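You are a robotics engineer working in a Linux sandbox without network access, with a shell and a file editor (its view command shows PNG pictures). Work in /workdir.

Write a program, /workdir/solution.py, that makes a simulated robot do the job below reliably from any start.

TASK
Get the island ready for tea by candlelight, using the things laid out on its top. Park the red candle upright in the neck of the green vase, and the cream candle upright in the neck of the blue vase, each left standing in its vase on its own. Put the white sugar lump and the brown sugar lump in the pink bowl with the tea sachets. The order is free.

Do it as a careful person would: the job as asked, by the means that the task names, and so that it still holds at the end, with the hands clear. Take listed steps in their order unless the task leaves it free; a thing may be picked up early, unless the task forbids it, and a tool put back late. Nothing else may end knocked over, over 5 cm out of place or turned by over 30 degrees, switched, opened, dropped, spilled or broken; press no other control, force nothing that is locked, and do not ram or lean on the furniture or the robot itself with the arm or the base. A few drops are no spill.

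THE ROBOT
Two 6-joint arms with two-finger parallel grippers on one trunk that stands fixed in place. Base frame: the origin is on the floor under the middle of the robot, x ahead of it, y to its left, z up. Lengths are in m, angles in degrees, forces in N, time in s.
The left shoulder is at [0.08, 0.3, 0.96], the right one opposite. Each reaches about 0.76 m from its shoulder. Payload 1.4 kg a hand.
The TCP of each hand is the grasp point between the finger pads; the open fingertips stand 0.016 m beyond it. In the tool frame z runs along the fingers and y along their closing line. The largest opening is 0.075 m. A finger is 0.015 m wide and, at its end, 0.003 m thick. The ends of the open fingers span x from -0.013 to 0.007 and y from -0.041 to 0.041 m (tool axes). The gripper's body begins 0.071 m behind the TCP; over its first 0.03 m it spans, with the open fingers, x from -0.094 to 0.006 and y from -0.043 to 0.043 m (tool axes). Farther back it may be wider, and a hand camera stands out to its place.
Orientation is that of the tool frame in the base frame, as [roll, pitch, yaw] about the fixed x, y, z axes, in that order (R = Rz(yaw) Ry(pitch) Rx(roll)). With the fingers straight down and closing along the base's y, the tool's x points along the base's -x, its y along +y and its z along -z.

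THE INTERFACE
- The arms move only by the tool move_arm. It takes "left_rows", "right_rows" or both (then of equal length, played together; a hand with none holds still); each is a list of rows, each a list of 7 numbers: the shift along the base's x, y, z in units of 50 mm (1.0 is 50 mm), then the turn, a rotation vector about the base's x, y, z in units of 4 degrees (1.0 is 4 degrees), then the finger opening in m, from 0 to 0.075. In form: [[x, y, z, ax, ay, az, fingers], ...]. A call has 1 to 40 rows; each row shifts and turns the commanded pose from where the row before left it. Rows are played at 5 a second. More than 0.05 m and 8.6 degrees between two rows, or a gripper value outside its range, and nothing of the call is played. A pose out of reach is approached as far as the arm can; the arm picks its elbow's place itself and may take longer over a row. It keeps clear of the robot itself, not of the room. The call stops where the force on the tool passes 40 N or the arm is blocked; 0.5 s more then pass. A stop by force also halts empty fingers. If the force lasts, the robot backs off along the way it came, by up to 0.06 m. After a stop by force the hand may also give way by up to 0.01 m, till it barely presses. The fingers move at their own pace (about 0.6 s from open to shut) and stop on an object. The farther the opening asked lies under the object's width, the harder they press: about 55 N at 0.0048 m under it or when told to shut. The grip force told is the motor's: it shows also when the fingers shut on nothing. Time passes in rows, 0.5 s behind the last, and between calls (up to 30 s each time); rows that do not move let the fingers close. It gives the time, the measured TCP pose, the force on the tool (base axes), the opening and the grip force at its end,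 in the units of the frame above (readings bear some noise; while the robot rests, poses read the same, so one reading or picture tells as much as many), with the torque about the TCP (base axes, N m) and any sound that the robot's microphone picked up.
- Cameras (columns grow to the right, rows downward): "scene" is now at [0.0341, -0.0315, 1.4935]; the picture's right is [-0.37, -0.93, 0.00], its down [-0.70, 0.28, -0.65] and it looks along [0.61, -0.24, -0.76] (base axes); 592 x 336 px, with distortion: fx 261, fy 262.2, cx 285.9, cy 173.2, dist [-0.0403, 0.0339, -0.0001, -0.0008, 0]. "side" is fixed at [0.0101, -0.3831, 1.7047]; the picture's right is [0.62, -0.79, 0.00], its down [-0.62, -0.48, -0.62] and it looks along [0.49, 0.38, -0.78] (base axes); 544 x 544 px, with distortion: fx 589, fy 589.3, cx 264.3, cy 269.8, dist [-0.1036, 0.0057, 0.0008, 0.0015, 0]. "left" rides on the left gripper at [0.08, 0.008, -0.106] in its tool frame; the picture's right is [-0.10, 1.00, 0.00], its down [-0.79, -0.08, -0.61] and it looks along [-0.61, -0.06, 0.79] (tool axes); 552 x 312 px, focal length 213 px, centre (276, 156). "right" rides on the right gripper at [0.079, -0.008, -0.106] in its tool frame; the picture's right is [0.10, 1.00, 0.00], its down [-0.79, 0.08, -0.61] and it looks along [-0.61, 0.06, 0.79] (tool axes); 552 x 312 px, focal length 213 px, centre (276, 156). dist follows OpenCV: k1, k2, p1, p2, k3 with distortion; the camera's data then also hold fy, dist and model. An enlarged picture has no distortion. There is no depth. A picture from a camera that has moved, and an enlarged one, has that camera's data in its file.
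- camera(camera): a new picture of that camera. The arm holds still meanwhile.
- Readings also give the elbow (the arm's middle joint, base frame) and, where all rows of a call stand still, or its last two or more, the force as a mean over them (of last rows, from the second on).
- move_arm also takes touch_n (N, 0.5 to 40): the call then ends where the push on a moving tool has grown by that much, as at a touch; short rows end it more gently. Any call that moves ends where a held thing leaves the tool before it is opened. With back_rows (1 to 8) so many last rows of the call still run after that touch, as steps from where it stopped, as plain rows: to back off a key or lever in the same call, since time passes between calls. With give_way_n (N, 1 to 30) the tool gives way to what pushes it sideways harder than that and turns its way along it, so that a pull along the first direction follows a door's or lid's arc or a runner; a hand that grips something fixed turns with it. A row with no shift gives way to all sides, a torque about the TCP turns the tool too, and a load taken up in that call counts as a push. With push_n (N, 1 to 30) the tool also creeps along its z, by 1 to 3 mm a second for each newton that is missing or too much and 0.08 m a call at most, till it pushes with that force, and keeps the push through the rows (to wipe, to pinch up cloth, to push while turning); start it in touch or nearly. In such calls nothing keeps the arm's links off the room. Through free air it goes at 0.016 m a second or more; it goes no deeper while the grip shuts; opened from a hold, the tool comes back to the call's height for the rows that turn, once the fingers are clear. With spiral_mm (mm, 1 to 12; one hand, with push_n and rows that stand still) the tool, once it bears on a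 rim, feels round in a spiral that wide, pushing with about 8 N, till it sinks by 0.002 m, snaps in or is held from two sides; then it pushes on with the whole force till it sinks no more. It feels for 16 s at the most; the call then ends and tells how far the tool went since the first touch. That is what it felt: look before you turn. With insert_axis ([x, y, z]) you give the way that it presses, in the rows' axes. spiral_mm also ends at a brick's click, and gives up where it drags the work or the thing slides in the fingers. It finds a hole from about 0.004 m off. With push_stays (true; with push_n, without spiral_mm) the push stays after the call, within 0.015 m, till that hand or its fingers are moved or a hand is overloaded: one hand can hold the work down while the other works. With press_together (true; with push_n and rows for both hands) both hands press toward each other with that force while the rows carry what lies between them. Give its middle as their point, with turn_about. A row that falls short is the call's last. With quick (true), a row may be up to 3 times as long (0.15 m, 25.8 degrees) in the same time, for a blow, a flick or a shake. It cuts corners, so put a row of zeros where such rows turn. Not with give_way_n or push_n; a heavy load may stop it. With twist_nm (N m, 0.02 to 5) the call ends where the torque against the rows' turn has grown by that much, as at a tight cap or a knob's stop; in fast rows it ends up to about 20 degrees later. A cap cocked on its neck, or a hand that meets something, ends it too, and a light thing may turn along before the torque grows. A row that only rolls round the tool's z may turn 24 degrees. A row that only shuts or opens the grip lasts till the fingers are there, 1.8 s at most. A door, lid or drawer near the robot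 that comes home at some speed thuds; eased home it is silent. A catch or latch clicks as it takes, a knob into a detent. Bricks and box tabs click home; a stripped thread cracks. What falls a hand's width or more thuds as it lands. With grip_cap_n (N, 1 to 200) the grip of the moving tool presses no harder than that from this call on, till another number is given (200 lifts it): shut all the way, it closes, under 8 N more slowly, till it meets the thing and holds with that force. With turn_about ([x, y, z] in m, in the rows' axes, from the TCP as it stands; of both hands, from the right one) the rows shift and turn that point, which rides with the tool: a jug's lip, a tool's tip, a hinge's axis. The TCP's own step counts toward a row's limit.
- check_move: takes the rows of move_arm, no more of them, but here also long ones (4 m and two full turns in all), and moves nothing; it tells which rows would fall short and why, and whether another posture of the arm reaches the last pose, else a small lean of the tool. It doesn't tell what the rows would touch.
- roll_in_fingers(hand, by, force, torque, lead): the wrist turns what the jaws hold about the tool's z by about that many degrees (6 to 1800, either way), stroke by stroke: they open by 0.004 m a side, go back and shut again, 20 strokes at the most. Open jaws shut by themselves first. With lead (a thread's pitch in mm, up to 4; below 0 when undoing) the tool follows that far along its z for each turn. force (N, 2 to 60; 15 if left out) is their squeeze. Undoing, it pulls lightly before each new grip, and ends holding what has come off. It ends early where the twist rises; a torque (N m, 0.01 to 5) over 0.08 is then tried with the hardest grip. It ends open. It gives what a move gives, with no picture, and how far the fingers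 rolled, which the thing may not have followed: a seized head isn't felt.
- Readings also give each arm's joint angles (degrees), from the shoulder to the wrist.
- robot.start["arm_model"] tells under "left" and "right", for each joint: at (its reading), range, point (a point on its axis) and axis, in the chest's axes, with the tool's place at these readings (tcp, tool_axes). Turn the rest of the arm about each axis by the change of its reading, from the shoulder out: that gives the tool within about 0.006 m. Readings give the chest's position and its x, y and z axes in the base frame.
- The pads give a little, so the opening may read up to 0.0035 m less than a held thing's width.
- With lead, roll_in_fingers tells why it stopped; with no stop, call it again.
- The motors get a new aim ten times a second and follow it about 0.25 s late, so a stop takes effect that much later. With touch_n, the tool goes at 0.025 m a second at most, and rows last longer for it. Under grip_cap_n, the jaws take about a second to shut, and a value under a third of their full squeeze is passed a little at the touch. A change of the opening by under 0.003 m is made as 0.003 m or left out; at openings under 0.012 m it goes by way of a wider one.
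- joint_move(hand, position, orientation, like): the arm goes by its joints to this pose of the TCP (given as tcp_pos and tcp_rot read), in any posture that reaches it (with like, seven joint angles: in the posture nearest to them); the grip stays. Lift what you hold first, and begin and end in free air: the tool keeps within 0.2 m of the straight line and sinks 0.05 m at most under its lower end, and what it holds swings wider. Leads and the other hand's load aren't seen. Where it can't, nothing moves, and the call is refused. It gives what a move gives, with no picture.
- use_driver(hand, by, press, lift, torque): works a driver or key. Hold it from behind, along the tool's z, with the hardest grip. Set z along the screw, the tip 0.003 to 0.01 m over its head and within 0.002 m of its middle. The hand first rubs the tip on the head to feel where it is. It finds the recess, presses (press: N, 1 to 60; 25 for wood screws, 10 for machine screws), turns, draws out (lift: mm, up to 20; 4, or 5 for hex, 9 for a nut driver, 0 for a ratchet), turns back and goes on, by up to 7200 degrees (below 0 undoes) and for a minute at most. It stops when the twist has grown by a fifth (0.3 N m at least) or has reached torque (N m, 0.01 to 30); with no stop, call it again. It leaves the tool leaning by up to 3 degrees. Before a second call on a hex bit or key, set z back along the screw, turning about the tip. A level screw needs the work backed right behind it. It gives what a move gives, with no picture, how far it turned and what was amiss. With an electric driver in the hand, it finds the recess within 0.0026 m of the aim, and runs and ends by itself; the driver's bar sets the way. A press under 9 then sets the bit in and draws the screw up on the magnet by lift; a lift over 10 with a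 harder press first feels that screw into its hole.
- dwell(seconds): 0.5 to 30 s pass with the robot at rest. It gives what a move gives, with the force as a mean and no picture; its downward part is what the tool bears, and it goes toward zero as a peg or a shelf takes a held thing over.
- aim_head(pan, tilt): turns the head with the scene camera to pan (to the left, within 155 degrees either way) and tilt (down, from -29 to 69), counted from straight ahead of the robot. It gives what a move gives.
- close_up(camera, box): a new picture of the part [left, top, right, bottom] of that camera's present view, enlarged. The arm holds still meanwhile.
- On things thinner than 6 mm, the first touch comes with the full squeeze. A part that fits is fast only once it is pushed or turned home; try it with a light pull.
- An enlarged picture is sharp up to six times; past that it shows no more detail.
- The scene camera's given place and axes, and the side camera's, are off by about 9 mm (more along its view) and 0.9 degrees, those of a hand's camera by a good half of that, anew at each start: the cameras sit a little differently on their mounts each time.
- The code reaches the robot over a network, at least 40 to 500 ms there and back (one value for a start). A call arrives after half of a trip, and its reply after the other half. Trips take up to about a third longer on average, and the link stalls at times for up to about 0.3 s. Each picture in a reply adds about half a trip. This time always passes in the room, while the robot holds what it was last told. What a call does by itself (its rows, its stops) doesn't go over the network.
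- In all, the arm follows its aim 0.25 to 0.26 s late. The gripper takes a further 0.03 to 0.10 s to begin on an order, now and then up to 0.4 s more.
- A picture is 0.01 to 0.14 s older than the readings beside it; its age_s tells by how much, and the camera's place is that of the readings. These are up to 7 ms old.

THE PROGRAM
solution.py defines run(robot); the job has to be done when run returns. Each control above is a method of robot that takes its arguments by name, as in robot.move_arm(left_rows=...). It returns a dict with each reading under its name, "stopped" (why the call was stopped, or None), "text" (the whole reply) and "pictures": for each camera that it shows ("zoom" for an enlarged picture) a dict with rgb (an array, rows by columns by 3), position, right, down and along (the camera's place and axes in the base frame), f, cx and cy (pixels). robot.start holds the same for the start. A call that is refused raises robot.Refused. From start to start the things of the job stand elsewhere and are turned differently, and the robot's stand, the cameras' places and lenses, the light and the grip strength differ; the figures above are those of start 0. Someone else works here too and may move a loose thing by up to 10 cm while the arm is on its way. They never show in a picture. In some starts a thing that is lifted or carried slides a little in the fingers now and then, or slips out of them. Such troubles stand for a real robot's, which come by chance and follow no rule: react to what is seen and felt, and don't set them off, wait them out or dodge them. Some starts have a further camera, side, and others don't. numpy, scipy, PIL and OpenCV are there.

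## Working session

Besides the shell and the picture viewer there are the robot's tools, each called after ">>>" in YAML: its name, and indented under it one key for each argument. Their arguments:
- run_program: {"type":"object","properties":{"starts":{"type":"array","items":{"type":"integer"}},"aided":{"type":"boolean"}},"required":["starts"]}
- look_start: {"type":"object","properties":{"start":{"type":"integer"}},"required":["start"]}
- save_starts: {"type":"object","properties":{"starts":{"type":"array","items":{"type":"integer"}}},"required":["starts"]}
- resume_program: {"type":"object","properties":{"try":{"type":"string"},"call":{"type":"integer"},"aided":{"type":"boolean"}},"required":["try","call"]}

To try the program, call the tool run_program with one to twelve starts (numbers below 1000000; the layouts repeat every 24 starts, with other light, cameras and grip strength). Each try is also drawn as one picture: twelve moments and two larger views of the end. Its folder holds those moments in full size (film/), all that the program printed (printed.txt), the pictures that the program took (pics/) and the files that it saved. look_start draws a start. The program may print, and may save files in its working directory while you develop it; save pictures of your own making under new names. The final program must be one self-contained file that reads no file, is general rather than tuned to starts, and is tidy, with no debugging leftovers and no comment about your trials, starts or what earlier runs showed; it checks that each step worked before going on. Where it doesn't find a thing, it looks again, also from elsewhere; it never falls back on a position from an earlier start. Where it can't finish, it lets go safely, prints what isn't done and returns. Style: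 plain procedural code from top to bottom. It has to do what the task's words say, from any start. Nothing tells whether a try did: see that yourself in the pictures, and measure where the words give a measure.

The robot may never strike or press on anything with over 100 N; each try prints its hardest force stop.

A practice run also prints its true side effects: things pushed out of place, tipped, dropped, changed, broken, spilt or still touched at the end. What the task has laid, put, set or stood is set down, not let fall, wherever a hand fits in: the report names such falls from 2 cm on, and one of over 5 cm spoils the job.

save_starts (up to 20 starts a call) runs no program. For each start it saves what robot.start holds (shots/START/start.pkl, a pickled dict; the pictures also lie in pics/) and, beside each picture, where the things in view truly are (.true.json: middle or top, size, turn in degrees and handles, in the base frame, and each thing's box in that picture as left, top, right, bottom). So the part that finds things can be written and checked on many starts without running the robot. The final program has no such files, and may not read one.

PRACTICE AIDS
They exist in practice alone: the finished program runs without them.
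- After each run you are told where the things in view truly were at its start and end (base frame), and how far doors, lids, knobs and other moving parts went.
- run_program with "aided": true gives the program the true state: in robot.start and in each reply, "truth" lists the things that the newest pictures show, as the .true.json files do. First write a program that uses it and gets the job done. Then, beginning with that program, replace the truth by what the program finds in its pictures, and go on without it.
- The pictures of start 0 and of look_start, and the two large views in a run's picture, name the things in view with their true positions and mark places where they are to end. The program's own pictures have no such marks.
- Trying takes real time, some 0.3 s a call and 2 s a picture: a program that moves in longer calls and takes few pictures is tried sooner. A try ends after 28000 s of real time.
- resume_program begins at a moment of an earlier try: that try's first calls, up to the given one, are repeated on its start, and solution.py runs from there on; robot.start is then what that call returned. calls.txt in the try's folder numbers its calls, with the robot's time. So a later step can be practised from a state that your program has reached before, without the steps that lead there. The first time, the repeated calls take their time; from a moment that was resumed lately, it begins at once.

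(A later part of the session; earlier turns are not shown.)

```bash
cd /workdir; sed -n 420,830p main.py
```

```text
    values = cv2.remap(image, flat[..., 0], flat[..., 1], cv2.INTER_LINEAR, borderMode=cv2.BORDER_REPLICATE)
    return values.reshape(pixels.shape[:-1] + image.shape[2:])


def wide_view(w, camera):
    return w.head if camera == "scene" else view_of(camera, w.robot.start["pictures"][camera])


def take_picture(w, camera, points=None, margin=8):
    """A picture of all that the camera sees, or enlarged to the given points and a margin in pixels."""
    wide = wide_view(w, camera)
    low, high = np.zeros(2), wide.size
    if points is not None:
        pixels = np.clip(project(w, wide, points), 0, wide.size)
        half = wide.size * np.clip(((np.ptp(pixels, axis=0) / 2 + margin) / wide.size).max(), 1 / 12, 1 / 2)
        middle = np.clip((pixels.min(0) + pixels.max(0)) / 2, half, wide.size - half)
        low, high = middle - half, middle + half
    box = [int(round(v)) for v in (*low, *high)]
    picture = w.robot.close_up(camera=camera, box=box)["pictures"]["zoom"]
    view = view_of(camera, picture)
    if camera != "scene":
        R = view.axes @ LENS_AXES[camera].T
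        set_joint_reading(w, camera, solve(camera, view.at - R @ LENS[camera], R))
    tones = tones_of(picture["rgb"])
    view.tones = (tones - wood_tones(w, view, tones)).astype(np.float32)
    return view


def wood_tones(w, view, tones):
    """The table top's tones in this camera, which stand in for a white balance."""
    pixels = np.stack(np.meshgrid(np.arange(0, view.size[0], 4), np.arange(0, view.size[1], 4)), -1).reshape(-1, 2)
    spots, found = unproject(w, view, pixels, TABLE), tones[pixels[:, 1], pixels[:, 0]]
    last = w.wood.get(view.camera, USUAL_WOOD)
    change = found - last
    woody = (abs(change[:, :2]) < 0.11).all(1) & (abs(change[:, 2]) < 0.7) & (abs(change[:, 0] + change[:, 1]) < 0.12)
    woody &= np.linalg.norm(spots - work_middle(w), axis=1) < 0.22 if w.room is None else room_at(w, spots) > 0.02
    if woody.mean() > 0.02:
        w.wood[view.camera] = np.median(found[woody], 0)
    return w.wood.get(view.camera, USUAL_WOOD)


def aim_head(w, pan, tilt):
    take_readings(w, w.robot.aim_head(pan=float(pan), tilt=float(tilt)))
    w.head = view_of("scene", w.robot.camera(camera="scene")["pictures"]["scene"])


MAP_ORIGIN, MAP_STEP, MAP_CELLS = np.array([0.1, -1.0]), 0.005, (200, 400)


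def silhouettes(w, view):
    """The pixels that the known things take up."""
    mask = np.zeros(view.size[::-1], np.uint8)
    for name in w.turned:
        p, R = thing_pose(w, name)
        for piece in shape_of(w, name):
            pixels = project(w, view, p + piece @ R.T)
            if abs(pixels).max() < 3000:
                cv2.fillConvexPoly(mask, cv2.convexHull(pixels.round().astype(np.int32)), 1)
    return cv2.dilate(mask, np.ones((5, 5), np.uint8)) > 0


def map_table(w):
    """Map how far each spot of the wooden top lies from its edge, the hob, the tray and anything unknown."""
    view = take_picture(w, "scene")
    cells = np.stack(np.meshgrid(*map(np.arange, MAP_CELLS), indexing="ij"), -1)
    pixels = project(w, view, np.concatenate([MAP_ORIGIN + MAP_STEP * cells, np.full(MAP_CELLS + (1,), TABLE)], -1))
    wood = likeness(sample(view.tones, pixels), "wood") * in_view(view, pixels)
    wood = (cv2.GaussianBlur(wood.astype(np.float32), (0, 0), 1.5) > 0.5).astype(np.uint8)
    shaded = sample(silhouettes(w, view).astype(np.uint8), pixels)
    disc = cv2.getStructuringElement(cv2.MORPH_ELLIPSE, (11, 11))
    bare = cv2.morphologyEx(cv2.morphologyEx(wood | shaded, cv2.MORPH_CLOSE, disc), cv2.MORPH_OPEN, disc)
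    _, labels, stats, _ = cv2.connectedComponentsWithStats(bare)
    bare = (labels == 1 + stats[1:, cv2.CC_STAT_AREA].argmax()).astype(np.uint8)
    bare &= cv2.fillConvexPoly(np.zeros_like(bare), cv2.convexHull(cv2.findNonZero(bare & wood)), 1)
    w.room = cv2.distanceTransform(np.pad(bare, 1), cv2.DIST_L2, 5)[1:-1, 1:-1] * MAP_STEP


def room_at(w, P):
    cell = np.clip(np.round((P[..., :2] - MAP_ORIGIN) / MAP_STEP), 0, np.array(MAP_CELLS) - 1).astype(int)
    return w.room[cell[..., 0], cell[..., 1]]


# ---------------------------------------------------------------- fitting outlines to pictures

def in_front(piece, depth):
    """A convex piece without its part that lies next to the lens or behind it."""
    kept = depth > 0.025
    share = (0.025 - depth[~kept, None]) / (depth[kept] - depth[~kept, None])
    cuts = piece[~kept, None] + share[..., None] * (piece[kept] - piece[~kept, None])
    return np.vstack([piece[kept], cuts.reshape(-1, 3)]) if kept.any() else piece


def outline(w, view, name, x):
    """Points along the part of a thing's outline that is in the picture: where they are on the thing,
    their pixels and their outward normals; and the share of the outline that they stand for."""
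    (p, R), (eye, axes) = thing_pose(w, name, x), camera_pose(w, view, x)
    pieces = [in_front(piece, (p + piece @ R.T - eye) @ axes[:, 2]) for piece in shape_of(w, name)]
    flats = [project(w, view, p + piece @ R.T, x).astype(np.float32) for piece in pieces]
    hulls = [cv2.convexHull(flat, returnPoints=False)[:, 0] for flat in flats]
    parts, shown = [], []
    for k, (piece, flat, first) in enumerate(zip(pieces, flats, hulls)):
        second, depth = np.roll(first, -1), (p + piece @ R.T - eye) @ axes[:, 2]
        lengths = np.linalg.norm(flat[second] - flat[first], axis=1) + 1e-6
        passed = np.r_[0, np.cumsum(lengths)]
        steps = np.linspace(0, passed[-1], int(np.clip(passed[-1] / 3, 40, 3000)), endpoint=False)
        edge = np.searchsorted(passed, steps, "right") - 1
        i, j, share = first[edge], second[edge], (steps - passed[edge]) / lengths[edge]
        pixels = flat[i] + (flat[j] - flat[i]) * share[:, None]
        normals = (flat[j] - flat[i])[:, ::-1] * [1, -1] / lengths[edge, None]
        normals *= np.sign(((pixels - flat[first].mean(0)) * normals).sum(1))[:, None]
        shown.append((np.minimum(depth[i], depth[j]) > 0.02) & in_view(view, pixels))
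        keep = np.flatnonzero(shown[-1])[::1 + shown[-1].sum() // 220]
        for m in range(len(pieces)):
            if m != k:
                keep = [n for n in keep if cv2.pointPolygonTest(flats[m][hulls[m]], pixels[n].tolist(), True) < -1]
        share = share * depth[i] / np.maximum(share * depth[i] + (1 - share) * depth[j], 1e-6)
        parts.append([a[keep] for a in (piece[i] + (piece[j] - piece[i]) * share[:, None], pixels, normals)])
    return *(np.concatenate(a) for a in zip(*parts)), np.concatenate(shown).mean()


def hidden(w, eye, P, things, arms):
    """Which of the points P are hidden from an eye by the named things or by the arms, given as {hand: joints}."""
    distance = np.linalg.norm(eye - P, axis=-1, keepdims=True)
    toward = (eye - P) / distance
    ray = P[..., None, :] + toward[..., None, :] * np.minimum(np.arange(0.008, 0.45, 0.011), distance)[..., None]
    covered = np.zeros(toward.shape[:-1], bool)
    for name in things:
        covered |= (gap_to(w, name, ray) < 0.001).any(-1)
    for hand, q in arms.items():
        centres, radii = arm_balls(hand, q, w.width[hand])
        arm = chain(hand, q)
        centres, radii = np.vstack([centres, np.linspace(arm.root, arm.elbow, 5)]), np.r_[radii, [0.055] * 5]
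        offset = centres - P[..., None, :]
        along = np.clip((offset * toward[..., None, :]).sum(-1), 0, distance)
        covered |= (np.linalg.norm(offset - along[..., None] * toward[..., None, :], axis=-1) < 1.1 * radii + 0.003).any(-1)
    return covered


def visible_outline(w, view, name, x):
    """The part of the outline that nothing known is in front of, and its share of the whole."""
    local, pixels, normals, share = outline(w, view, name, x)
    keep = np.ones(len(local), bool)
    if kind(name) == "fingers":
        keep &= local[:, 2] > -0.011
    elif keep.any():
        p, R = thing_pose(w, name, x)
        others = [other for other in w.turned if other != name and (kind(name), kind(other)) != ("bowl", "lump")]
        arms = {hand: joints(w, hand, x) for hand in HANDS if hand != view.camera}
        keep &= (likeness(sample(view.tones, pixels[:, None])[:, 0], "black") < 0.8) | (view.camera == "scene")
        keep[keep] = ~hidden(w, camera_pose(w, view, x)[0], p + local[keep] @ R.T, others, arms)
    return local[keep], pixels[keep], normals[keep], share * keep.sum() / max(len(keep), 1)


def blends_in(w, view, name):
    """Whether a pale thing may show by its edges alone: against the room's walls, or in the shade of a hand."""
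    if colour_of(name) == "white":
        return view.camera != "scene"
    return colour_of(name) == "cream" and place_of(w, name)[2] > TABLE + 0.025


def edginess(view, pixels, normals, gap):
    step = sample(view.tones, pixels + gap * normals) - sample(view.tones, pixels - gap * normals)
    return ramp(np.linalg.norm(step * [1, 1, 0.35], axis=-1), 0.03, 0.09)


def best_shift(w, view, name, pixels, normals, reach):
    """The shift of an outline at which its inside looks most like the thing and its outside least, and how much so."""
    like = likeness(view.tones, colour_of(name))
    best, step = np.zeros(2), max(1.0, reach / 16)
    for span, step in ((reach, step), (step, step / 3)):
        axis, gap = np.arange(-span, span + step / 2, step), max(2.5, step)
        shifts = best + np.stack(np.meshgrid(axis, axis), -1).reshape(-1, 2)
        moved = shifts[:, None] + pixels
        contrast = sample(like, moved - gap * normals) - sample(like, moved + gap * normals)
        if blends_in(w, view, name):
            contrast = (contrast + edginess(view, moved, normals, gap)) / 2
        scores = (contrast * in_view(view, moved)).mean(-1)
        best = shifts[np.argmax(scores - 0.03 * (np.linalg.norm(shifts, axis=1) / reach) ** 2)]
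    return best, scores.max()


def find_edges(w, view, name, pixels, normals, reach):
    """Seek the thing's edge along each normal: its offset, and its sharpness, which is 0 where there is none."""
    offsets = np.arange(-reach - 4, reach + 4.1, 0.5)
    track = pixels[:, None] + offsets[:, None] * normals[:, None]
    tones = sample(view.tones, track)
    total = np.cumsum(likeness(tones, colour_of(name)), 1)
    drop = np.clip((2 * total[:, 8:-8] - total[:, :-16] - total[:, 16:]) / 8, 0.45 * blends_in(w, view, name), 1)
    slope = np.linalg.norm((tones[:, 9:-7] - tones[:, 7:-9]) * [1, 1, 0.35], axis=-1)
    own_finger = (likeness(tones[:, 16:], "black") > 0.6) & (kind(name) != "fingers")
    strength = drop ** 2 * slope * in_view(view, track[:, 8:-8]) * ~own_finger
    rows, peak = np.arange(len(pixels)), strength.argmax(1)
    near = np.clip(peak[:, None] + np.arange(-2, 3), 0, strength.shape[1] - 1)
    weights = strength[rows[:, None], near] ** 2 + 1e-12
    found = (drop[rows, peak] > 0.25) & (strength[rows, peak] > 0.003) & (slope[rows, peak] > 0.02)
    return (offsets[8:-8][near] * weights).sum(1) / weights.sum(1), slope[rows, peak] * found


def agreement(w, view, name, pixels, normals):
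    """The share of an outline that has the thing's colour inside and not outside; a glaze mirrors near its edge."""
    if not len(pixels):
        return 0.0
    scale = pixels_per_mm(w, view, name)
    depths = 1.5 + scale * np.array([0.3, 1, 3, 6] if kind(name) in ("vase", "bowl") else [0.3, 1])
    inner = sample(view.tones, pixels[:, None] - depths[:, None] * normals[:, None])
    outer = sample(view.tones, (pixels + (2 + 0.8 * scale) * normals)[:, None])[:, 0]
    agrees = likeness(inner, colour_of(name)).max(1) - likeness(outer, colour_of(name)) > 0.3
    if blends_in(w, view, name):
        agrees |= edginess(view, pixels[:, None], normals[:, None], 1.5)[:, 0] > 0.5
    return agrees.sum() / max((agrees | (likeness(outer, "black") < 0.6) | (kind(name) == "fingers")).sum(), 12)


def pixel_slopes(w, view, name, local, x):
    """Pixels of points on a thing, and their derivatives by the state."""
    states = x + 1e-5 * np.vstack([np.zeros(len(x)), np.eye(len(x))])
    p, R = thing_pose(w, name, states)
    pixels = project(w, view, p[:, None] + local @ inverse(R), states)
    return pixels[0], np.moveaxis(pixels[1:] - pixels[0], 0, -1) / 1e-5


def pixels_per_mm(w, view, name):
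    return 0.001 * view.f / np.linalg.norm(place_of(w, name) - camera_pose(w, view)[0])


def fuse(w, x, marks):
    """One step of an iterated Kalman update from marks: (derivatives, misfits, their covariance)."""
    information, pull = np.zeros_like(w.cov), np.zeros_like(x)
    for slopes, misfit, noise in marks:
        weighted = np.linalg.solve(noise, slopes).T
        information += weighted @ slopes
        pull += weighted @ (misfit + slopes @ (x - w.x))
    cov = np.linalg.solve(np.eye(len(x)) + w.cov @ information, w.cov)
    return w.x + cov @ pull, (cov + cov.T) / 2


def match(w, view, names):
    """Fit the named things to a picture.  Gives the new state, its covariance and, for each thing
    that should be in sight, the share of its outline that was found."""
    x, cov, marks, sights, quality, reach = w.x, w.cov, [], [], {}, 4.0
    for name in names:
        local, pixels, normals, share = visible_outline(w, view, name, x)
        if len(local) < (12 if share > 0.15 else 50):
            continue
        quality[name] = 0.0
        sights.append(pixel_slopes(w, view, name, local, x)[1])
        slopes = sights[-1].mean(0)
        doubt = np.sqrt(np.linalg.eigvalsh(slopes @ cov @ slopes.T).max())
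        shift, score = best_shift(w, view, name, pixels, normals, min(3 * doubt + 3, 120))
        if score > 0.15:
            marks.append((slopes, shift + slopes @ (x - w.x), np.eye(2) * (1.5 + 0.1 * doubt) ** 2))
            x, cov = fuse(w, w.x, marks)
    for slopes in sights:
        reach = max(reach, 2 * np.sqrt(((slopes @ cov) * slopes).sum((1, 2)).max()))
    for reach in np.round(2 * np.geomspace(min(reach, 20), 3, 5)) / 2:
        marks = []
        for name in quality:
            local, pixels, normals, _ = visible_outline(w, view, name, x)
            if len(local) < 6:
                continue
            quality[name] = agreement(w, view, name, pixels, normals)
            offsets, sharpness = find_edges(w, view, name, pixels, normals, reach)
            found = sharpness > 0
            if found.sum() >= 6:
                normals, offsets = normals[found], offsets[found]
                slopes = np.einsum("ni,nij->nj", normals, pixel_slopes(w, view, name, local[found], x)[1])
                error = np.hypot(0.5, 0.25 * pixels_per_mm(w, view, name))
                own = 4 * (error ** 2 + (0.05 / sharpness[found]) ** 2) * (1 + (offsets / max(1.5 * error, reach / 2.5)) ** 2) ** 2
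                marks.append((slopes, offsets, np.diag(own) + error ** 2 * (1 + 0.5 * normals @ normals.T)))
        x, cov = fuse(w, x, marks)
    return x, cov, quality


def observe(w, view, names, least=0.45):
    """Learn from the things that a picture shows as expected.  Gives those with their fit, and the missing ones."""
    names, missing = [name for name in names if name in w.turned or kind(name) == "fingers"], []
    while True:
        x, cov, quality = match(w, view, names)
        worst = min(quality, key=quality.get, default=None)
        if worst is None or quality[worst] >= least:
            w.x, w.cov = x, cov
            return quality, missing
        names.remove(worst)
        if visible_outline(w, view, worst, w.x)[3] > 0.45:
            missing.append(worst)


# ---------------------------------------------------------------- keeping clear

def minimise(w, cost, low, high, count=300, rounds=8, first=()):
    """An evolutionary search for the numbers between low and high that cost least: gives them and their cost."""
    low, high = np.array(low, float), np.array(high, float)
    trials = np.vstack([*first, w.random.uniform(low, high, (4 * count, len(low)))])
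    costs = cost(trials)
    for step in np.geomspace(0.1, 0.01, rounds):
        best = np.argsort(costs)[:count // 15]
        parents = trials[w.random.choice(best, count)]
        steps = step * w.random.choice([0.3, 1], (count, 1)) * (high - low) * w.random.normal(size=parents.shape)
        children = np.clip(parents + steps, low, high)
        trials, costs = np.vstack([trials[best], children]), np.r_[costs[best], cost(children)]
    return trials[costs.argmin()], costs.min()


def shortfall(have, need):
    """A cost that is 0 where there is all that is needed, and 1 where there is nothing."""
    return (np.maximum(need - have, 0) / need) ** 2


def strain(w, hand, q):
    """The cost of being near a joint's limit or the end of the arm's reach."""
    read, bend = q - joint_error(w, hand), q[..., 2] - ELBOW_BEND
    spare_reach = (1 - np.cos(np.maximum(bend, 0)) + np.minimum(bend, 0)) * UPPER_ARM * FOREARM / (UPPER_ARM + FOREARM)
    return np.maximum(shortfall(np.minimum(read - LOWEST, HIGHEST - read).min(-1), 8 * DEG), shortfall(spare_reach, 0.01))


def things_gap(w, P, skip=()):
    """Distance from points to the robot's trunk and the things that stand about."""
    gap = np.hypot(P[..., 0], P[..., 1]) - 0.13
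    for name in w.turned:
        if name not in skip and w.holder[name] is None:
            gap = np.minimum(gap, gap_to(w, name, P))
    return gap


def arm_gap(w, hand, P, q=None):
    """Distance from points to an arm, as it stands or at joint angles q."""
    arm = chain(hand, joints(w, hand) if q is None else q)
    palm = arm.p + arm.R @ [-0.04, 0, -0.075]
    bones = [(arm.root, arm.elbow, 0.08), (arm.elbow, arm.wrist, 0.07), (arm.wrist, arm.knuckle, 0.08),
             (arm.knuckle, palm, 0.07), (palm, arm.p, 0.05), (palm, arm.p + arm.R @ LENS[hand], 0.04)]
    return np.min([segment_gap(P, a, b) - radius for a, b, radius in bones], 0)


def load_balls(name, p, R):
    balls = LOAD_BALLS[kind(name)]
    return p[..., None, :] + balls[:, :3] @ inverse(R), balls[:, 3]


def clearance(w, hand, q):
    """How far an arm at joint angles q, with what it holds, stays from the table, the things and the other arm.
    While a vase or the bowl is unaccounted for, it could stand anywhere on the table."""
    centres, radii = arm_balls(hand, q, w.width[hand])
    load = load_of(w, hand)
    if load:
        arm = chain(hand, q)
        more = load_balls(load, *compose((arm.p, arm.R), own_pose(w, load)))
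        centres, radii = np.concatenate([centres, more[0]], -2), np.r_[radii, more[1]]
    gap = np.minimum(things_gap(w, centres), np.minimum(centres[..., 2] - TABLE, arm_gap(w, OTHER[hand], centres)))
    if any(name not in w.turned for name in GOALS.values()):
        gap = np.minimum(gap, column_gap(0.4 - centres[..., 0], centres[..., 2] - TABLE - VASE_RIM))
    return (gap - radii).min(-1)


def route(w, hand, goal, margin):
    """A smooth path of joint angles that keeps a margin where its ends allow, and a load low over the table."""
    start, load = joints(w, hand), load_of(w, hand)
    ends, strained = clearance(w, hand, np.array([start, goal])), strain(w, hand, np.array([start, goal])).max()
    span = min(1.0, 0.25 + abs(goal - start).max())

    def paths(bends, count):
        t = (1 - np.cos(np.linspace(0, np.pi, count)[:, None])) / 2
        return start + t * (goal - start) + np.sin(np.pi * t * [1, 2, 3]) / [1, 2, 4] @ bends.reshape(-1, 3, 6)

    def lack(q):
        steps = np.linalg.norm(np.diff(q, axis=1, prepend=q[:, :1]) * [0.5, 0.45, 0.4, 0.25, 0.2, 0.1], axis=-1)
        gone = np.cumsum(steps, 1)
        need = np.minimum(margin, np.minimum(ends[0] + 0.2 * gone, ends[1] + 0.2 * (gone[:, -1:] - gone)))
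        return (need - clearance(w, hand, q)) / np.maximum(need, 0.01), steps

    def cost(bends):
        q = paths(bends, 30)
        short, steps = lack(q)
        short = np.maximum(short, 0) ** 2 + np.maximum(strain(w, hand, q) - strained, 0)
        toll = 0.3 + 10 * short
        if load:
            arm = chain(hand, q)
            at = arm.p + arm.R @ own_pose(w, load)[0]
            toll += 2.5 * (at[..., 2] - TABLE) + 0.7 * shortfall(room_at(w, at), 0.07)
        return 3 * short.max(1) + (toll * steps).sum(1) + 2 * steps.max(1)

    best = np.zeros(18)
    if not load and lack(paths(best, 60))[0].max() < 0.05:
        return paths(best, 60)[0]
    for count, width in ((90, 0.4), (150, 0.8), (300, 0.8)):
        best = minimise(w, cost, [-width * span] * 18, [width * span] * 18, count, 10, [best])[0]
        q = paths(best, 90)
        if lack(q)[0].max() < 0.45 and strain(w, hand, q).max() < max(1, strained + 0.1):
            return q[0]
    raise Setback(f"the {hand} arm finds no free way")


# ---------------------------------------------------------------- moving

def play(w, hand, aims):
    """Lead the arm's aim through some joint readings, let it come to rest, and check that all went well."""
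    aims = np.vstack([w.aim[hand], aims, aims[-1], aims[-1]])
    arm = chain(hand, aims)
    turns = Rotation.from_matrix(arm.R[1:] @ inverse(arm.R[:-1])).as_rotvec()
    rows = np.c_[np.diff(arm.p, axis=0) / 0.05, turns / (4 * DEG), np.full(len(turns), w.grip[hand])]
    for part in np.array_split(np.arange(len(rows)), (len(rows) + 39) // 40):
        reply = w.robot.move_arm(**{hand + "_rows": rows[part].tolist()})
        take_readings(w, reply)
        w.aim[hand] = w.read[hand] if reply["stopped"] else aims[part[-1] + 1]
        load = load_of(w, hand)
        if load and w.width[hand] < 0.006:
            lose(w, load)
            raise Setback(f"the {load} has slipped out of the fingers")
        if reply["stopped"]:
            raise Setback(f"the {hand} arm was {reply['stopped']}")


def follow(w, hand, path, pace, lead=0.0):
```

```bash
cd /workdir; sed -n 830,1200p main.py
```

```text
def follow(w, hand, path, pace, lead=0.0):
    """Move along a path of true joint angles that begins where the arm is, starting and ending gently.
    The soft joints trail their aim, which is to end with the given lead on them."""
    leads = np.linspace(w.aim[hand] - w.read[hand], lead + np.zeros(6), len(path))
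    path = path - joint_error(w, hand) + leads
    path[1:] = np.clip(path[1:], LOWEST - 2 * DEG, HIGHEST + 2 * DEG)
    arm = chain(hand, path)
    turned = Rotation.from_matrix(arm.R[1:] @ inverse(arm.R[:-1])).magnitude()
    effort = np.max([np.linalg.norm(np.diff(arm.p, axis=0), axis=1) / 0.035, turned / (7 * DEG),
                     abs(np.diff(path, axis=0)).max(1) / (6 * DEG)], 0)
    effort = np.r_[0, np.cumsum(effort + 1e-9)]
    t = np.linspace(0, 1, int(1.5 * effort[-1] / pace) + 2)[1:]
    play(w, hand, np.stack([np.interp(t * t * (3 - 2 * t) * effort[-1], effort, joint) for joint in path.T], -1))


def travel(w, hand, goal, margin=0.04):
    w.trail = []
    if abs(goal - joints(w, hand)).max() > 1.5 * DEG:
        follow(w, hand, route(w, hand, goal, margin), 0.6 if load_of(w, hand) else 1.0)


def park(w, hand):
    if abs(PARKED[hand] - joints(w, hand)).max() > 10 * DEG and not load_of(w, hand):
        travel(w, hand, PARKED[hand])


def glide(w, hand, p, R):
    """Move the tool slowly along a straight line to a true pose."""
    (now_p, now_R), t = tool_pose(w, hand), np.linspace(0, 1, 12)[:, None]
    path = solve(hand, now_p + t * (p - now_p), spin(t * Rotation.from_matrix(R @ now_R.T).as_rotvec()) @ now_R)
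    if strain(w, hand, path[-1]) > 2.5:
        raise Setback(f"the {hand} arm cannot reach that far")
    pace = 0.2 if np.linalg.norm(p - now_p) < 0.04 else 0.35
    follow(w, hand, path, pace, np.clip(w.aim[hand] - w.read[hand], -2.5 * DEG, 2.5 * DEG))


def set_fingers(w, hand, width):
    w.grip[hand] = width
    play(w, hand, np.tile(w.aim[hand], (3, 1)))


def viewpoint(w, hand, spot, distance, wish, aim=(0, -0.35, 1)):
    """Joint angles at which a hand's camera has a free view of a spot; wish(q, eye) is a further cost."""
    def cost(q):
        arm = chain(hand, q)
        eye = arm.p + arm.R @ LENS[hand]
        sight = apply(inverse(arm.R @ LENS_AXES[hand]), spot - eye)
        way = spot + np.linspace(0.2, 1, 12)[:, None] * (eye - spot)[:, None]
        blocked = shortfall(np.minimum(things_gap(w, way), arm_gap(w, OTHER[hand], way) + 0.02).min(1), 0.015)
        return (10 * (1 - unit(sight) @ unit(np.array(aim))) + 0.5 * np.log(np.linalg.norm(sight, axis=1) / distance) ** 2
                + 8 * shortfall(clearance(w, hand, q), 0.07) + strain(w, hand, q) + 0.1 * blocked + wish(q, eye))

    q = minimise(w, cost, LOWEST, HIGHEST, rounds=12)[0]
    if clearance(w, hand, q) < 0.04:
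        raise Setback(f"the {hand} hand finds no place to look from")
    return q


# ---------------------------------------------------------------- finding things

MIDDLE = {"vase": 0.07, "bowl": 0.06, "candle": 0.01, "lump": 0.007}
SILHOUETTE = {"vase": 0.0095, "bowl": 0.015, "candle": 0.0033, "lump": 0.00035}
BOWL_GRID = np.stack(np.meshgrid(*[np.linspace(-0.11, 0.11, 221)] * 2, [SACHET_TOP], indexing="ij"), -1)[:, :, 0]
LOOKALIKE_TURNS = {"vase": [0], "bowl": [0], "candle": [0, np.pi], "lump": [0, 30 * DEG, 60 * DEG]}


def candidates(w, view, name):
    """Blobs that have a thing's colour and about its size, the likeliest first: their pixel, place and yaw."""
    mask = (likeness(view.tones, colour_of(name)) > 0.5) & ~silhouettes(w, view)
    _, labels, stats, middles = cv2.connectedComponentsWithStats(mask.astype(np.uint8))
    height, (eye, axes) = TABLE + MIDDLE[kind(name)], camera_pose(w, view)
    spots = unproject(w, view, middles, height)
    areas = stats[:, cv2.CC_STAT_AREA] * ((spots - eye) @ axes[:, 2]) ** 3 / np.linalg.norm(spots - eye, axis=1) / view.f ** 2
    misfits = abs(np.log(areas / SILHOUETTE[kind(name)]))
    likely = (misfits < 1.2) & (spots[:, 0] > 0.25) & (np.hypot(spots[:, 0], spots[:, 1]) < 1.15)
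    if kind(name) in THICKNESS:
        likely &= (room_at(w, spots) > 0) & (things_gap(w, spots) > -0.002)
    blobs = []
    misfits += 4 * np.linalg.norm(spots - w.last_seen.get(name, work_middle(w)), axis=1)
    for k in sorted(np.flatnonzero(likely[1:]) + 1, key=lambda k: misfits[k]):
        patch = unproject(w, view, np.argwhere(labels == k)[:, ::-1], height)[:, :2]
        longest = np.linalg.svd(patch - patch.mean(0), full_matrices=False)[2][0]
        blobs.append((middles[k], spots[k], np.arctan2(longest[1], longest[0])))
    return blobs


def find_in(w, view, name):
    """Take a close look at each candidate in a picture, till the thing's outline fits one of them."""
    for pixel, spot, yaw in candidates(w, view, name)[:4]:
        believe_on_table(w, name, spot, yaw, 0.2, 20 * DEG if kind(name) == "lump" else 5 * DEG)
        slopes = pixel_slopes(w, view, name, np.zeros((1, 3)), w.x)[1][0]
        doubt = (4 if kind(name) == "lump" else 15) * pixels_per_mm(w, view, name)
        w.x, w.cov = fuse(w, w.x, [(slopes, np.zeros(2), doubt ** 2 * np.eye(2))])
        close, fits = take_picture(w, view.camera, points_of(w, name), 12), []
        for extra in LOOKALIKE_TURNS[kind(name)]:
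            w.turned[name] = turn(2, yaw + extra)
            x, cov, quality = match(w, close, [name])
            fits.append((quality.get(name, 0), x, cov, w.turned[name]))
        best = max(fits, key=lambda fit: fit[0])
        if best[0] > 0.68:
            w.x, w.cov, w.turned[name] = best[1:]
            return True
        forget(w, name)
    return False


def square(middle, half):
    return np.array([(middle[0] + dx, middle[1] + dy, TABLE + dz)
                     for dx in (-half, half) for dy in (-half, half) for dz in (0, 0.05)])


def search_pictures(w, name):
    """Pictures in which a lost thing may show: from the head first, then from the hands."""
    if name in w.last_seen:
        yield take_picture(w, "scene", square(w.last_seen[name], 0.13))
    for hand in HANDS:
        park(w, hand)
    yield take_picture(w, "scene")
    middle = w.last_seen.get(name, work_middle(w))
    tiles = [np.array([x, y, TABLE]) for x in (0.44, 0.68) for y in np.arange(-0.6, 0.61, 0.24)]
    tiles.sort(key=lambda tile: np.linalg.norm(tile - middle))
    for tile in tiles:
        if w.room is None or room_at(w, square(tile, 0.08)).max() > 0:
            yield take_picture(w, "scene", square(tile, 0.13))
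    for tile in tiles[:5]:
        hand = "left" if tile[1] > 0 else "right"
        if not load_of(w, hand):
            travel(w, hand, viewpoint(w, hand, tile, 0.35, lambda q, eye: 0.5 * np.linalg.norm((eye - tile)[:, :2], axis=1)))
            yield look(w, hand)
            park(w, hand)


def along_sight(P, eye, height):
    return P + (P - eye) * (height - P[..., 2:]) / (P - eye)[..., 2:]


def bowl_contents(w, camera):
    """The tones seen through the bowl's mouth, laid out on the grid over the sachets, and the camera's place."""
    view, middle = look(w, camera, points_of(w, "pink bowl")), place_of(w, "pink bowl")
    eye, arms = camera_pose(w, view)[0], {hand: joints(w, hand) for hand in HANDS if hand != camera}
    mouth = along_sight(middle + BOWL_GRID, eye, TABLE + BOWL_RIM)
    pixels = project(w, view, mouth)
    free = (np.linalg.norm((mouth - middle)[..., :2], axis=-1) < BOWL_RADIUS - 0.003) & in_view(view, pixels)
    free[free] = ~hidden(w, eye, mouth[free], [], arms)
    return np.where(free[..., None], sample(view.tones, pixels), np.nan), eye


def patch_in_bowl(w, name, camera, allowed, width):
    """Take a patch of a lump's colour in the allowed part of the bowl, at least so many millimetres wide, for that lump."""
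    tones, eye = bowl_contents(w, camera)
    mask = ((likeness(tones, colour_of(name)) > 0.5) & allowed).astype(np.uint8)
    _, labels, stats, _ = cv2.connectedComponentsWithStats(cv2.morphologyEx(mask, cv2.MORPH_OPEN, np.ones((width, width))))
    areas = stats[1:, cv2.CC_STAT_AREA]
    if areas.max(initial=0) >= 30:
        spot = place_of(w, "pink bowl") + BOWL_GRID[labels == 1 + areas.argmax()].mean(0)
        believe(w, name, along_sight(spot, eye, spot[2] + RESTING["lump"]), np.eye(3), [0.005] * 3 + [0] * 3)
    return name in w.turned


def find_in_bowl(w, name):
    """Whether a lump has appeared in the bowl.  Behind the near wall, only a hand's camera can see it."""
    was_there = ~(likeness(w.bowl_before, colour_of(name)) < 0.3)
    if patch_in_bowl(w, name, "scene", cv2.dilate(was_there.astype(np.uint8), np.ones((5, 5))) == 0, 3):
        return True
    middle = place_of(w, "pink bowl") + SACHET_TOP * UP
    hand = min(HANDS, key=lambda hand: np.linalg.norm(middle - shoulder(hand)) + 10 * bool(load_of(w, hand)))
    travel(w, hand, viewpoint(w, hand, middle, 0.28, lambda q, eye: 3 * (1 - unit(eye - middle)[:, 2])), 0.06)
    return patch_in_bowl(w, name, hand, np.linalg.norm(BOWL_GRID[..., :2], axis=-1) < 0.068, 6)


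def find_in_vase(w, name):
    """Whether a candle stands upright on the floor of its vase."""
    neck = place_of(w, GOALS[name]) + NECK * UP
    for lean in [np.zeros(3), *(7 * DEG * heading(np.arange(4) * np.pi / 2))]:
        R = spin(lean) @ turn(1, -np.pi / 2)
        believe(w, name, neck + 0.007 * np.cross(lean, UP) / (7 * DEG) + (VASE_FLOOR - CANDLE_FOOT - NECK) * UP, R,
                [0.004, 0.004, 0.003, 3 * DEG, 3 * DEG, 0])
        view = take_picture(w, "scene", np.vstack([points_of(w, name), points_of(w, GOALS[name])]), 12)
        if name in observe(w, view, [GOALS[name], name], 0.55)[0]:
            p, R = thing_pose(w, name)
            in_mouth = sample(view.tones, project(w, view, p + np.array([[0.055], [0.06]]) * R[:, 0]))
            upright = R[2, 0] > np.cos(15 * DEG) and np.linalg.norm(p - neck) < 0.018
            if upright and likeness(in_mouth, colour_of(name)).max() > 0.5:
                return True
    forget(w, name)
    return False


def find_at_goal(w, name):
    if GOALS.get(name) in w.turned and (find_in_bowl if kind(name) == "lump" else find_in_vase)(w, name):
        w.placed.add(name)
    return name in w.placed


def find(w, name):
    """Seek a thing all over the table, and at its goal if it has been near there."""
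    w.sought.add(name)
    goal = GOALS.get(name)
    if name in w.last_seen and goal in w.turned and np.linalg.norm((w.last_seen[name] - place_of(w, goal))[:2]) < 0.15:
        for hand in HANDS:
            park(w, hand)
        if find_at_goal(w, name):
            return
    if any(find_in(w, view, name) for view in search_pictures(w, name)) and name == "pink bowl" and w.bowl_before is None:
        w.bowl_before = bowl_contents(w, "scene")[0]


def look(w, camera, points=None):
    """Take a picture and learn from all that it shows.  The view tells what was seen and what was missed."""
    view = take_picture(w, camera, points)
    names = [name for name in THINGS if kind(name) != "lump" or not (w.holder.get(name) or name in w.placed)]
    view.seen, view.missed = observe(w, view, names)
    return view


def survey(w):
    """Take the hands away, turn the head to the things, map the table and find them all."""
    for hand in HANDS:
        p, R = tool_pose(w, hand)
        glide(w, hand, p + max(0, TABLE + 0.11 - p[2]) * UP, R)
        park(w, hand)
    aim_head(w, 0, 45)
    for name in THINGS[:2]:
        find(w, name)
    middle = work_middle(w)
    aim_head(w, np.arctan2(middle[1], middle[0]) / DEG, 45)
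    for name in THINGS[:3]:
        if name not in w.turned:
            find(w, name)
    map_table(w)
    for name in THINGS[3:]:
        find(w, name)
    w.sought.clear()


def calibrate(w, hand):
    """Fit a hand's camera to its fingertips, then the arm's joints to views of the things from several postures."""
    spots = np.array([(x, y, TABLE) for x in np.arange(0.35, 0.7, 0.02) for y in np.arange(-0.6, 0.6, 0.02)])
    free = np.minimum(np.minimum(room_at(w, spots), things_gap(w, spots)), 0.1)
    spot = spots[np.argmax(free - 0.1 * np.linalg.norm(spots - shoulder(hand), axis=1))]
    travel(w, hand, viewpoint(w, hand, spot, 0.24, lambda q, eye: 0.1 * q[:, 5] ** 2, aim=(0, -0.08, 1)), 0.06)
    for width in (0.035, 0.055):
        set_fingers(w, hand, width)
        observe(w, take_picture(w, hand, points_of(w, hand + " fingers"), 20), [hand + " fingers"])
    set_fingers(w, hand, OPEN)
    for wrist in ((0, 0), (25, 65), (-25, 0), (0, -65)):
        def wish(q, eye):
            return 0.4 * ((q[:, 4:] - np.array(wrist) * DEG * SIDE[hand]) ** 2).sum(1)
        travel(w, hand, viewpoint(w, hand, work_middle(w) + 0.03 * UP, 0.33, wish), 0.06)
        look(w, hand)
    park(w, hand)


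def review(w):
    """Check with the head that the things are where they were, and give up those that are not.
    A candle that has been shifted along itself still fits most of its outline."""
    def amiss(name, view):
        lies = kind(name) == "candle" and name not in w.placed
        return name in view.missed or lies and view.seen.get(name, 1) < 0.75

    loose = [name for name in w.turned if w.holder[name] is None]
    view = look(w, "scene", np.vstack([points_of(w, name) for name in loose]) if loose else None)
    gone = [name for name in loose if amiss(name, view) and amiss(name, look(w, "scene", points_of(w, name)))]
    for name in gone:
        if name in w.turned:
            lose(w, name)
    if gone:
        raise Setback("the " + " and the ".join(gone) + " moved")


# ---------------------------------------------------------------- planning
# A grip is the tool's pose in the frame of the thing that it holds.  Costs are 0 where there is room
# all round and about 1 at a touch or at a joint's limit.

AFFORDABLE = 0.6
RELEASE = 0.025
ROCKING = 0.016  # how far a tilted lump rocks sideways as it lands, in m a radian
SWINGS = [(angle * DEG, 0) for angle in (-16, -8, 8, 16)]
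SLIDES = [(0, shift) for shift in (-0.075, -0.05, -0.025, 0.025, 0.05, 0.075)]
MOST_PICKS, MOST_DELIVERIES = 8, 4
NEAR_WICK = 0.068
HOVER = VASE_RIM + 0.025


def off_square(angle):
    return (angle + np.pi / 4) % (np.pi / 2) - np.pi / 4


def grips_of(name, sides, tilts, rolls, shifts):
    """Grips on a thing that lies on the table: from its sides, tilted, rolled and shifted along its x axis."""
    side, tilt, roll, shift = (a.ravel() for a in np.meshgrid(sides, tilts, rolls, shifts, indexing="ij"))
    R = turn(2, side * DEG) @ turn(0, roll * DEG) @ turn(1, (180 - tilt) * DEG)
    p = shift[:, None] * heading(0) - R @ PADS
    corners = np.array([(x, y, 0.016) for x in (-0.005, 0.006) for y in (-0.021, 0.021)])
    p[:, 2] = 0.002 - RESTING[kind(name)] - (R[:, 2] @ corners.T).min(1)
    cost = 0.1 * (tilt / 45) ** 2 + 0.15 * (roll / 8) ** 2 + off_square(side * DEG) ** 2
    return SimpleNamespace(pose=(p, R), side=side, tilt=tilt, shift=shift, cost=cost)


def any_grips(name):
    if kind(name) == "lump":
        return grips_of(name, np.arange(0, 360, 15), np.arange(-30, 53, 4), [-8, 0, 8], [0])
    grips = grips_of(name, [0, 180], np.arange(-30, 51, 5), [-12, -6, 0, 6, 12], np.linspace(-NEAR_WICK, NEAR_WICK, 7))
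    grips.cost += 3 * abs(grips.shift)
    return grips


def one_of(grips, k):
    return grips.pose[0][k], grips.pose[1][k]


def spread(w, name):
    """How wide the fingers open around a thing: less where it lies close to another."""
    centres, radii = load_balls(name, *thing_pose(w, name))
    return THICKNESS[kind(name)] + np.clip((things_gap(w, centres, [name]) - radii).min() - 0.002, 0.008, 0.024)


def steep(cost):
    return cost + 4 * np.maximum(cost - 0.4, 0)


def pose_cost(w, hand, pose, width, skip):
    """The cost of a tool pose.  Nudging a thing that is still to be moved never rules a pose out."""
    q = solve(hand, *pose)
    cost = np.array(strain(w, hand, q))
    near, loose = cost < 1, GOALS.keys() - w.placed
    centres, radii = arm_balls(hand, q[near], width)
    finger = np.arange(len(radii)) < 2 * len(FINGER)
    gap = np.minimum(things_gap(w, centres, {*skip, *loose}), np.where(finger, 1, centres[..., 2] - TABLE))
    loose_gap = things_gap(w, centres, {*skip, *w.placed, *GOALS.values()})
    bump, nudge = shortfall(np.array([gap, loose_gap]) - radii, np.where(finger, 0.013, 0.025)).max(-1)
    cost += 1.0 * ~near + 0.02 * (q[..., 4:] ** 2).sum(-1)
    cost[near] = np.maximum(cost[near] + bump, 0.7 * np.tanh(nudge / 1.2))
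    return cost


def above(pose, height):
    p, R = pose
    return p + height * unit(UP - R[..., 2]), R


def reach_cost(w, hand, name, tool):
    """The cost of coming down to a tool pose at which a thing is taken from the table or set on it."""
    width = spread(w, name)
    return np.max([pose_cost(w, hand, above(tool, height), width, [name]) for height in (0, 0.03, 0.06)], 0)


def candle_pose(w, vase, way, height):
    """A candle's pose with its foot at some height in a vase.  The way in is a bearing, a lean that
    is taken back on the way down, and the height at which it is let go."""
    bearing, lean, last = np.moveaxis(way, -1, 0)
    height = np.maximum(height, last)
    R = turn(2, bearing) @ turn(1, -np.pi / 2 - lean * ramp(height, 0.06, VASE_RIM))
    pivot = np.maximum(height, NECK)
    return place_of(w, vase) + pivot[..., None] * UP - (CANDLE_FOOT + pivot - height)[..., None] * R[..., 0], R


def leaving(pose):
    p, R = pose
    return p - 0.055 * R[..., 2] + 0.02 * UP, R


def bearing_to(w, hand, name):
    toward = place_of(w, name) - shoulder(hand)
    return np.arctan2(toward[1], toward[0])


def plan_vase(w, hand, name, grip):
    """The best way into the vase for a candle in some grip, and its cost."""
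    vase, bearing = GOALS[name], bearing_to(w, hand, GOALS[name])
```

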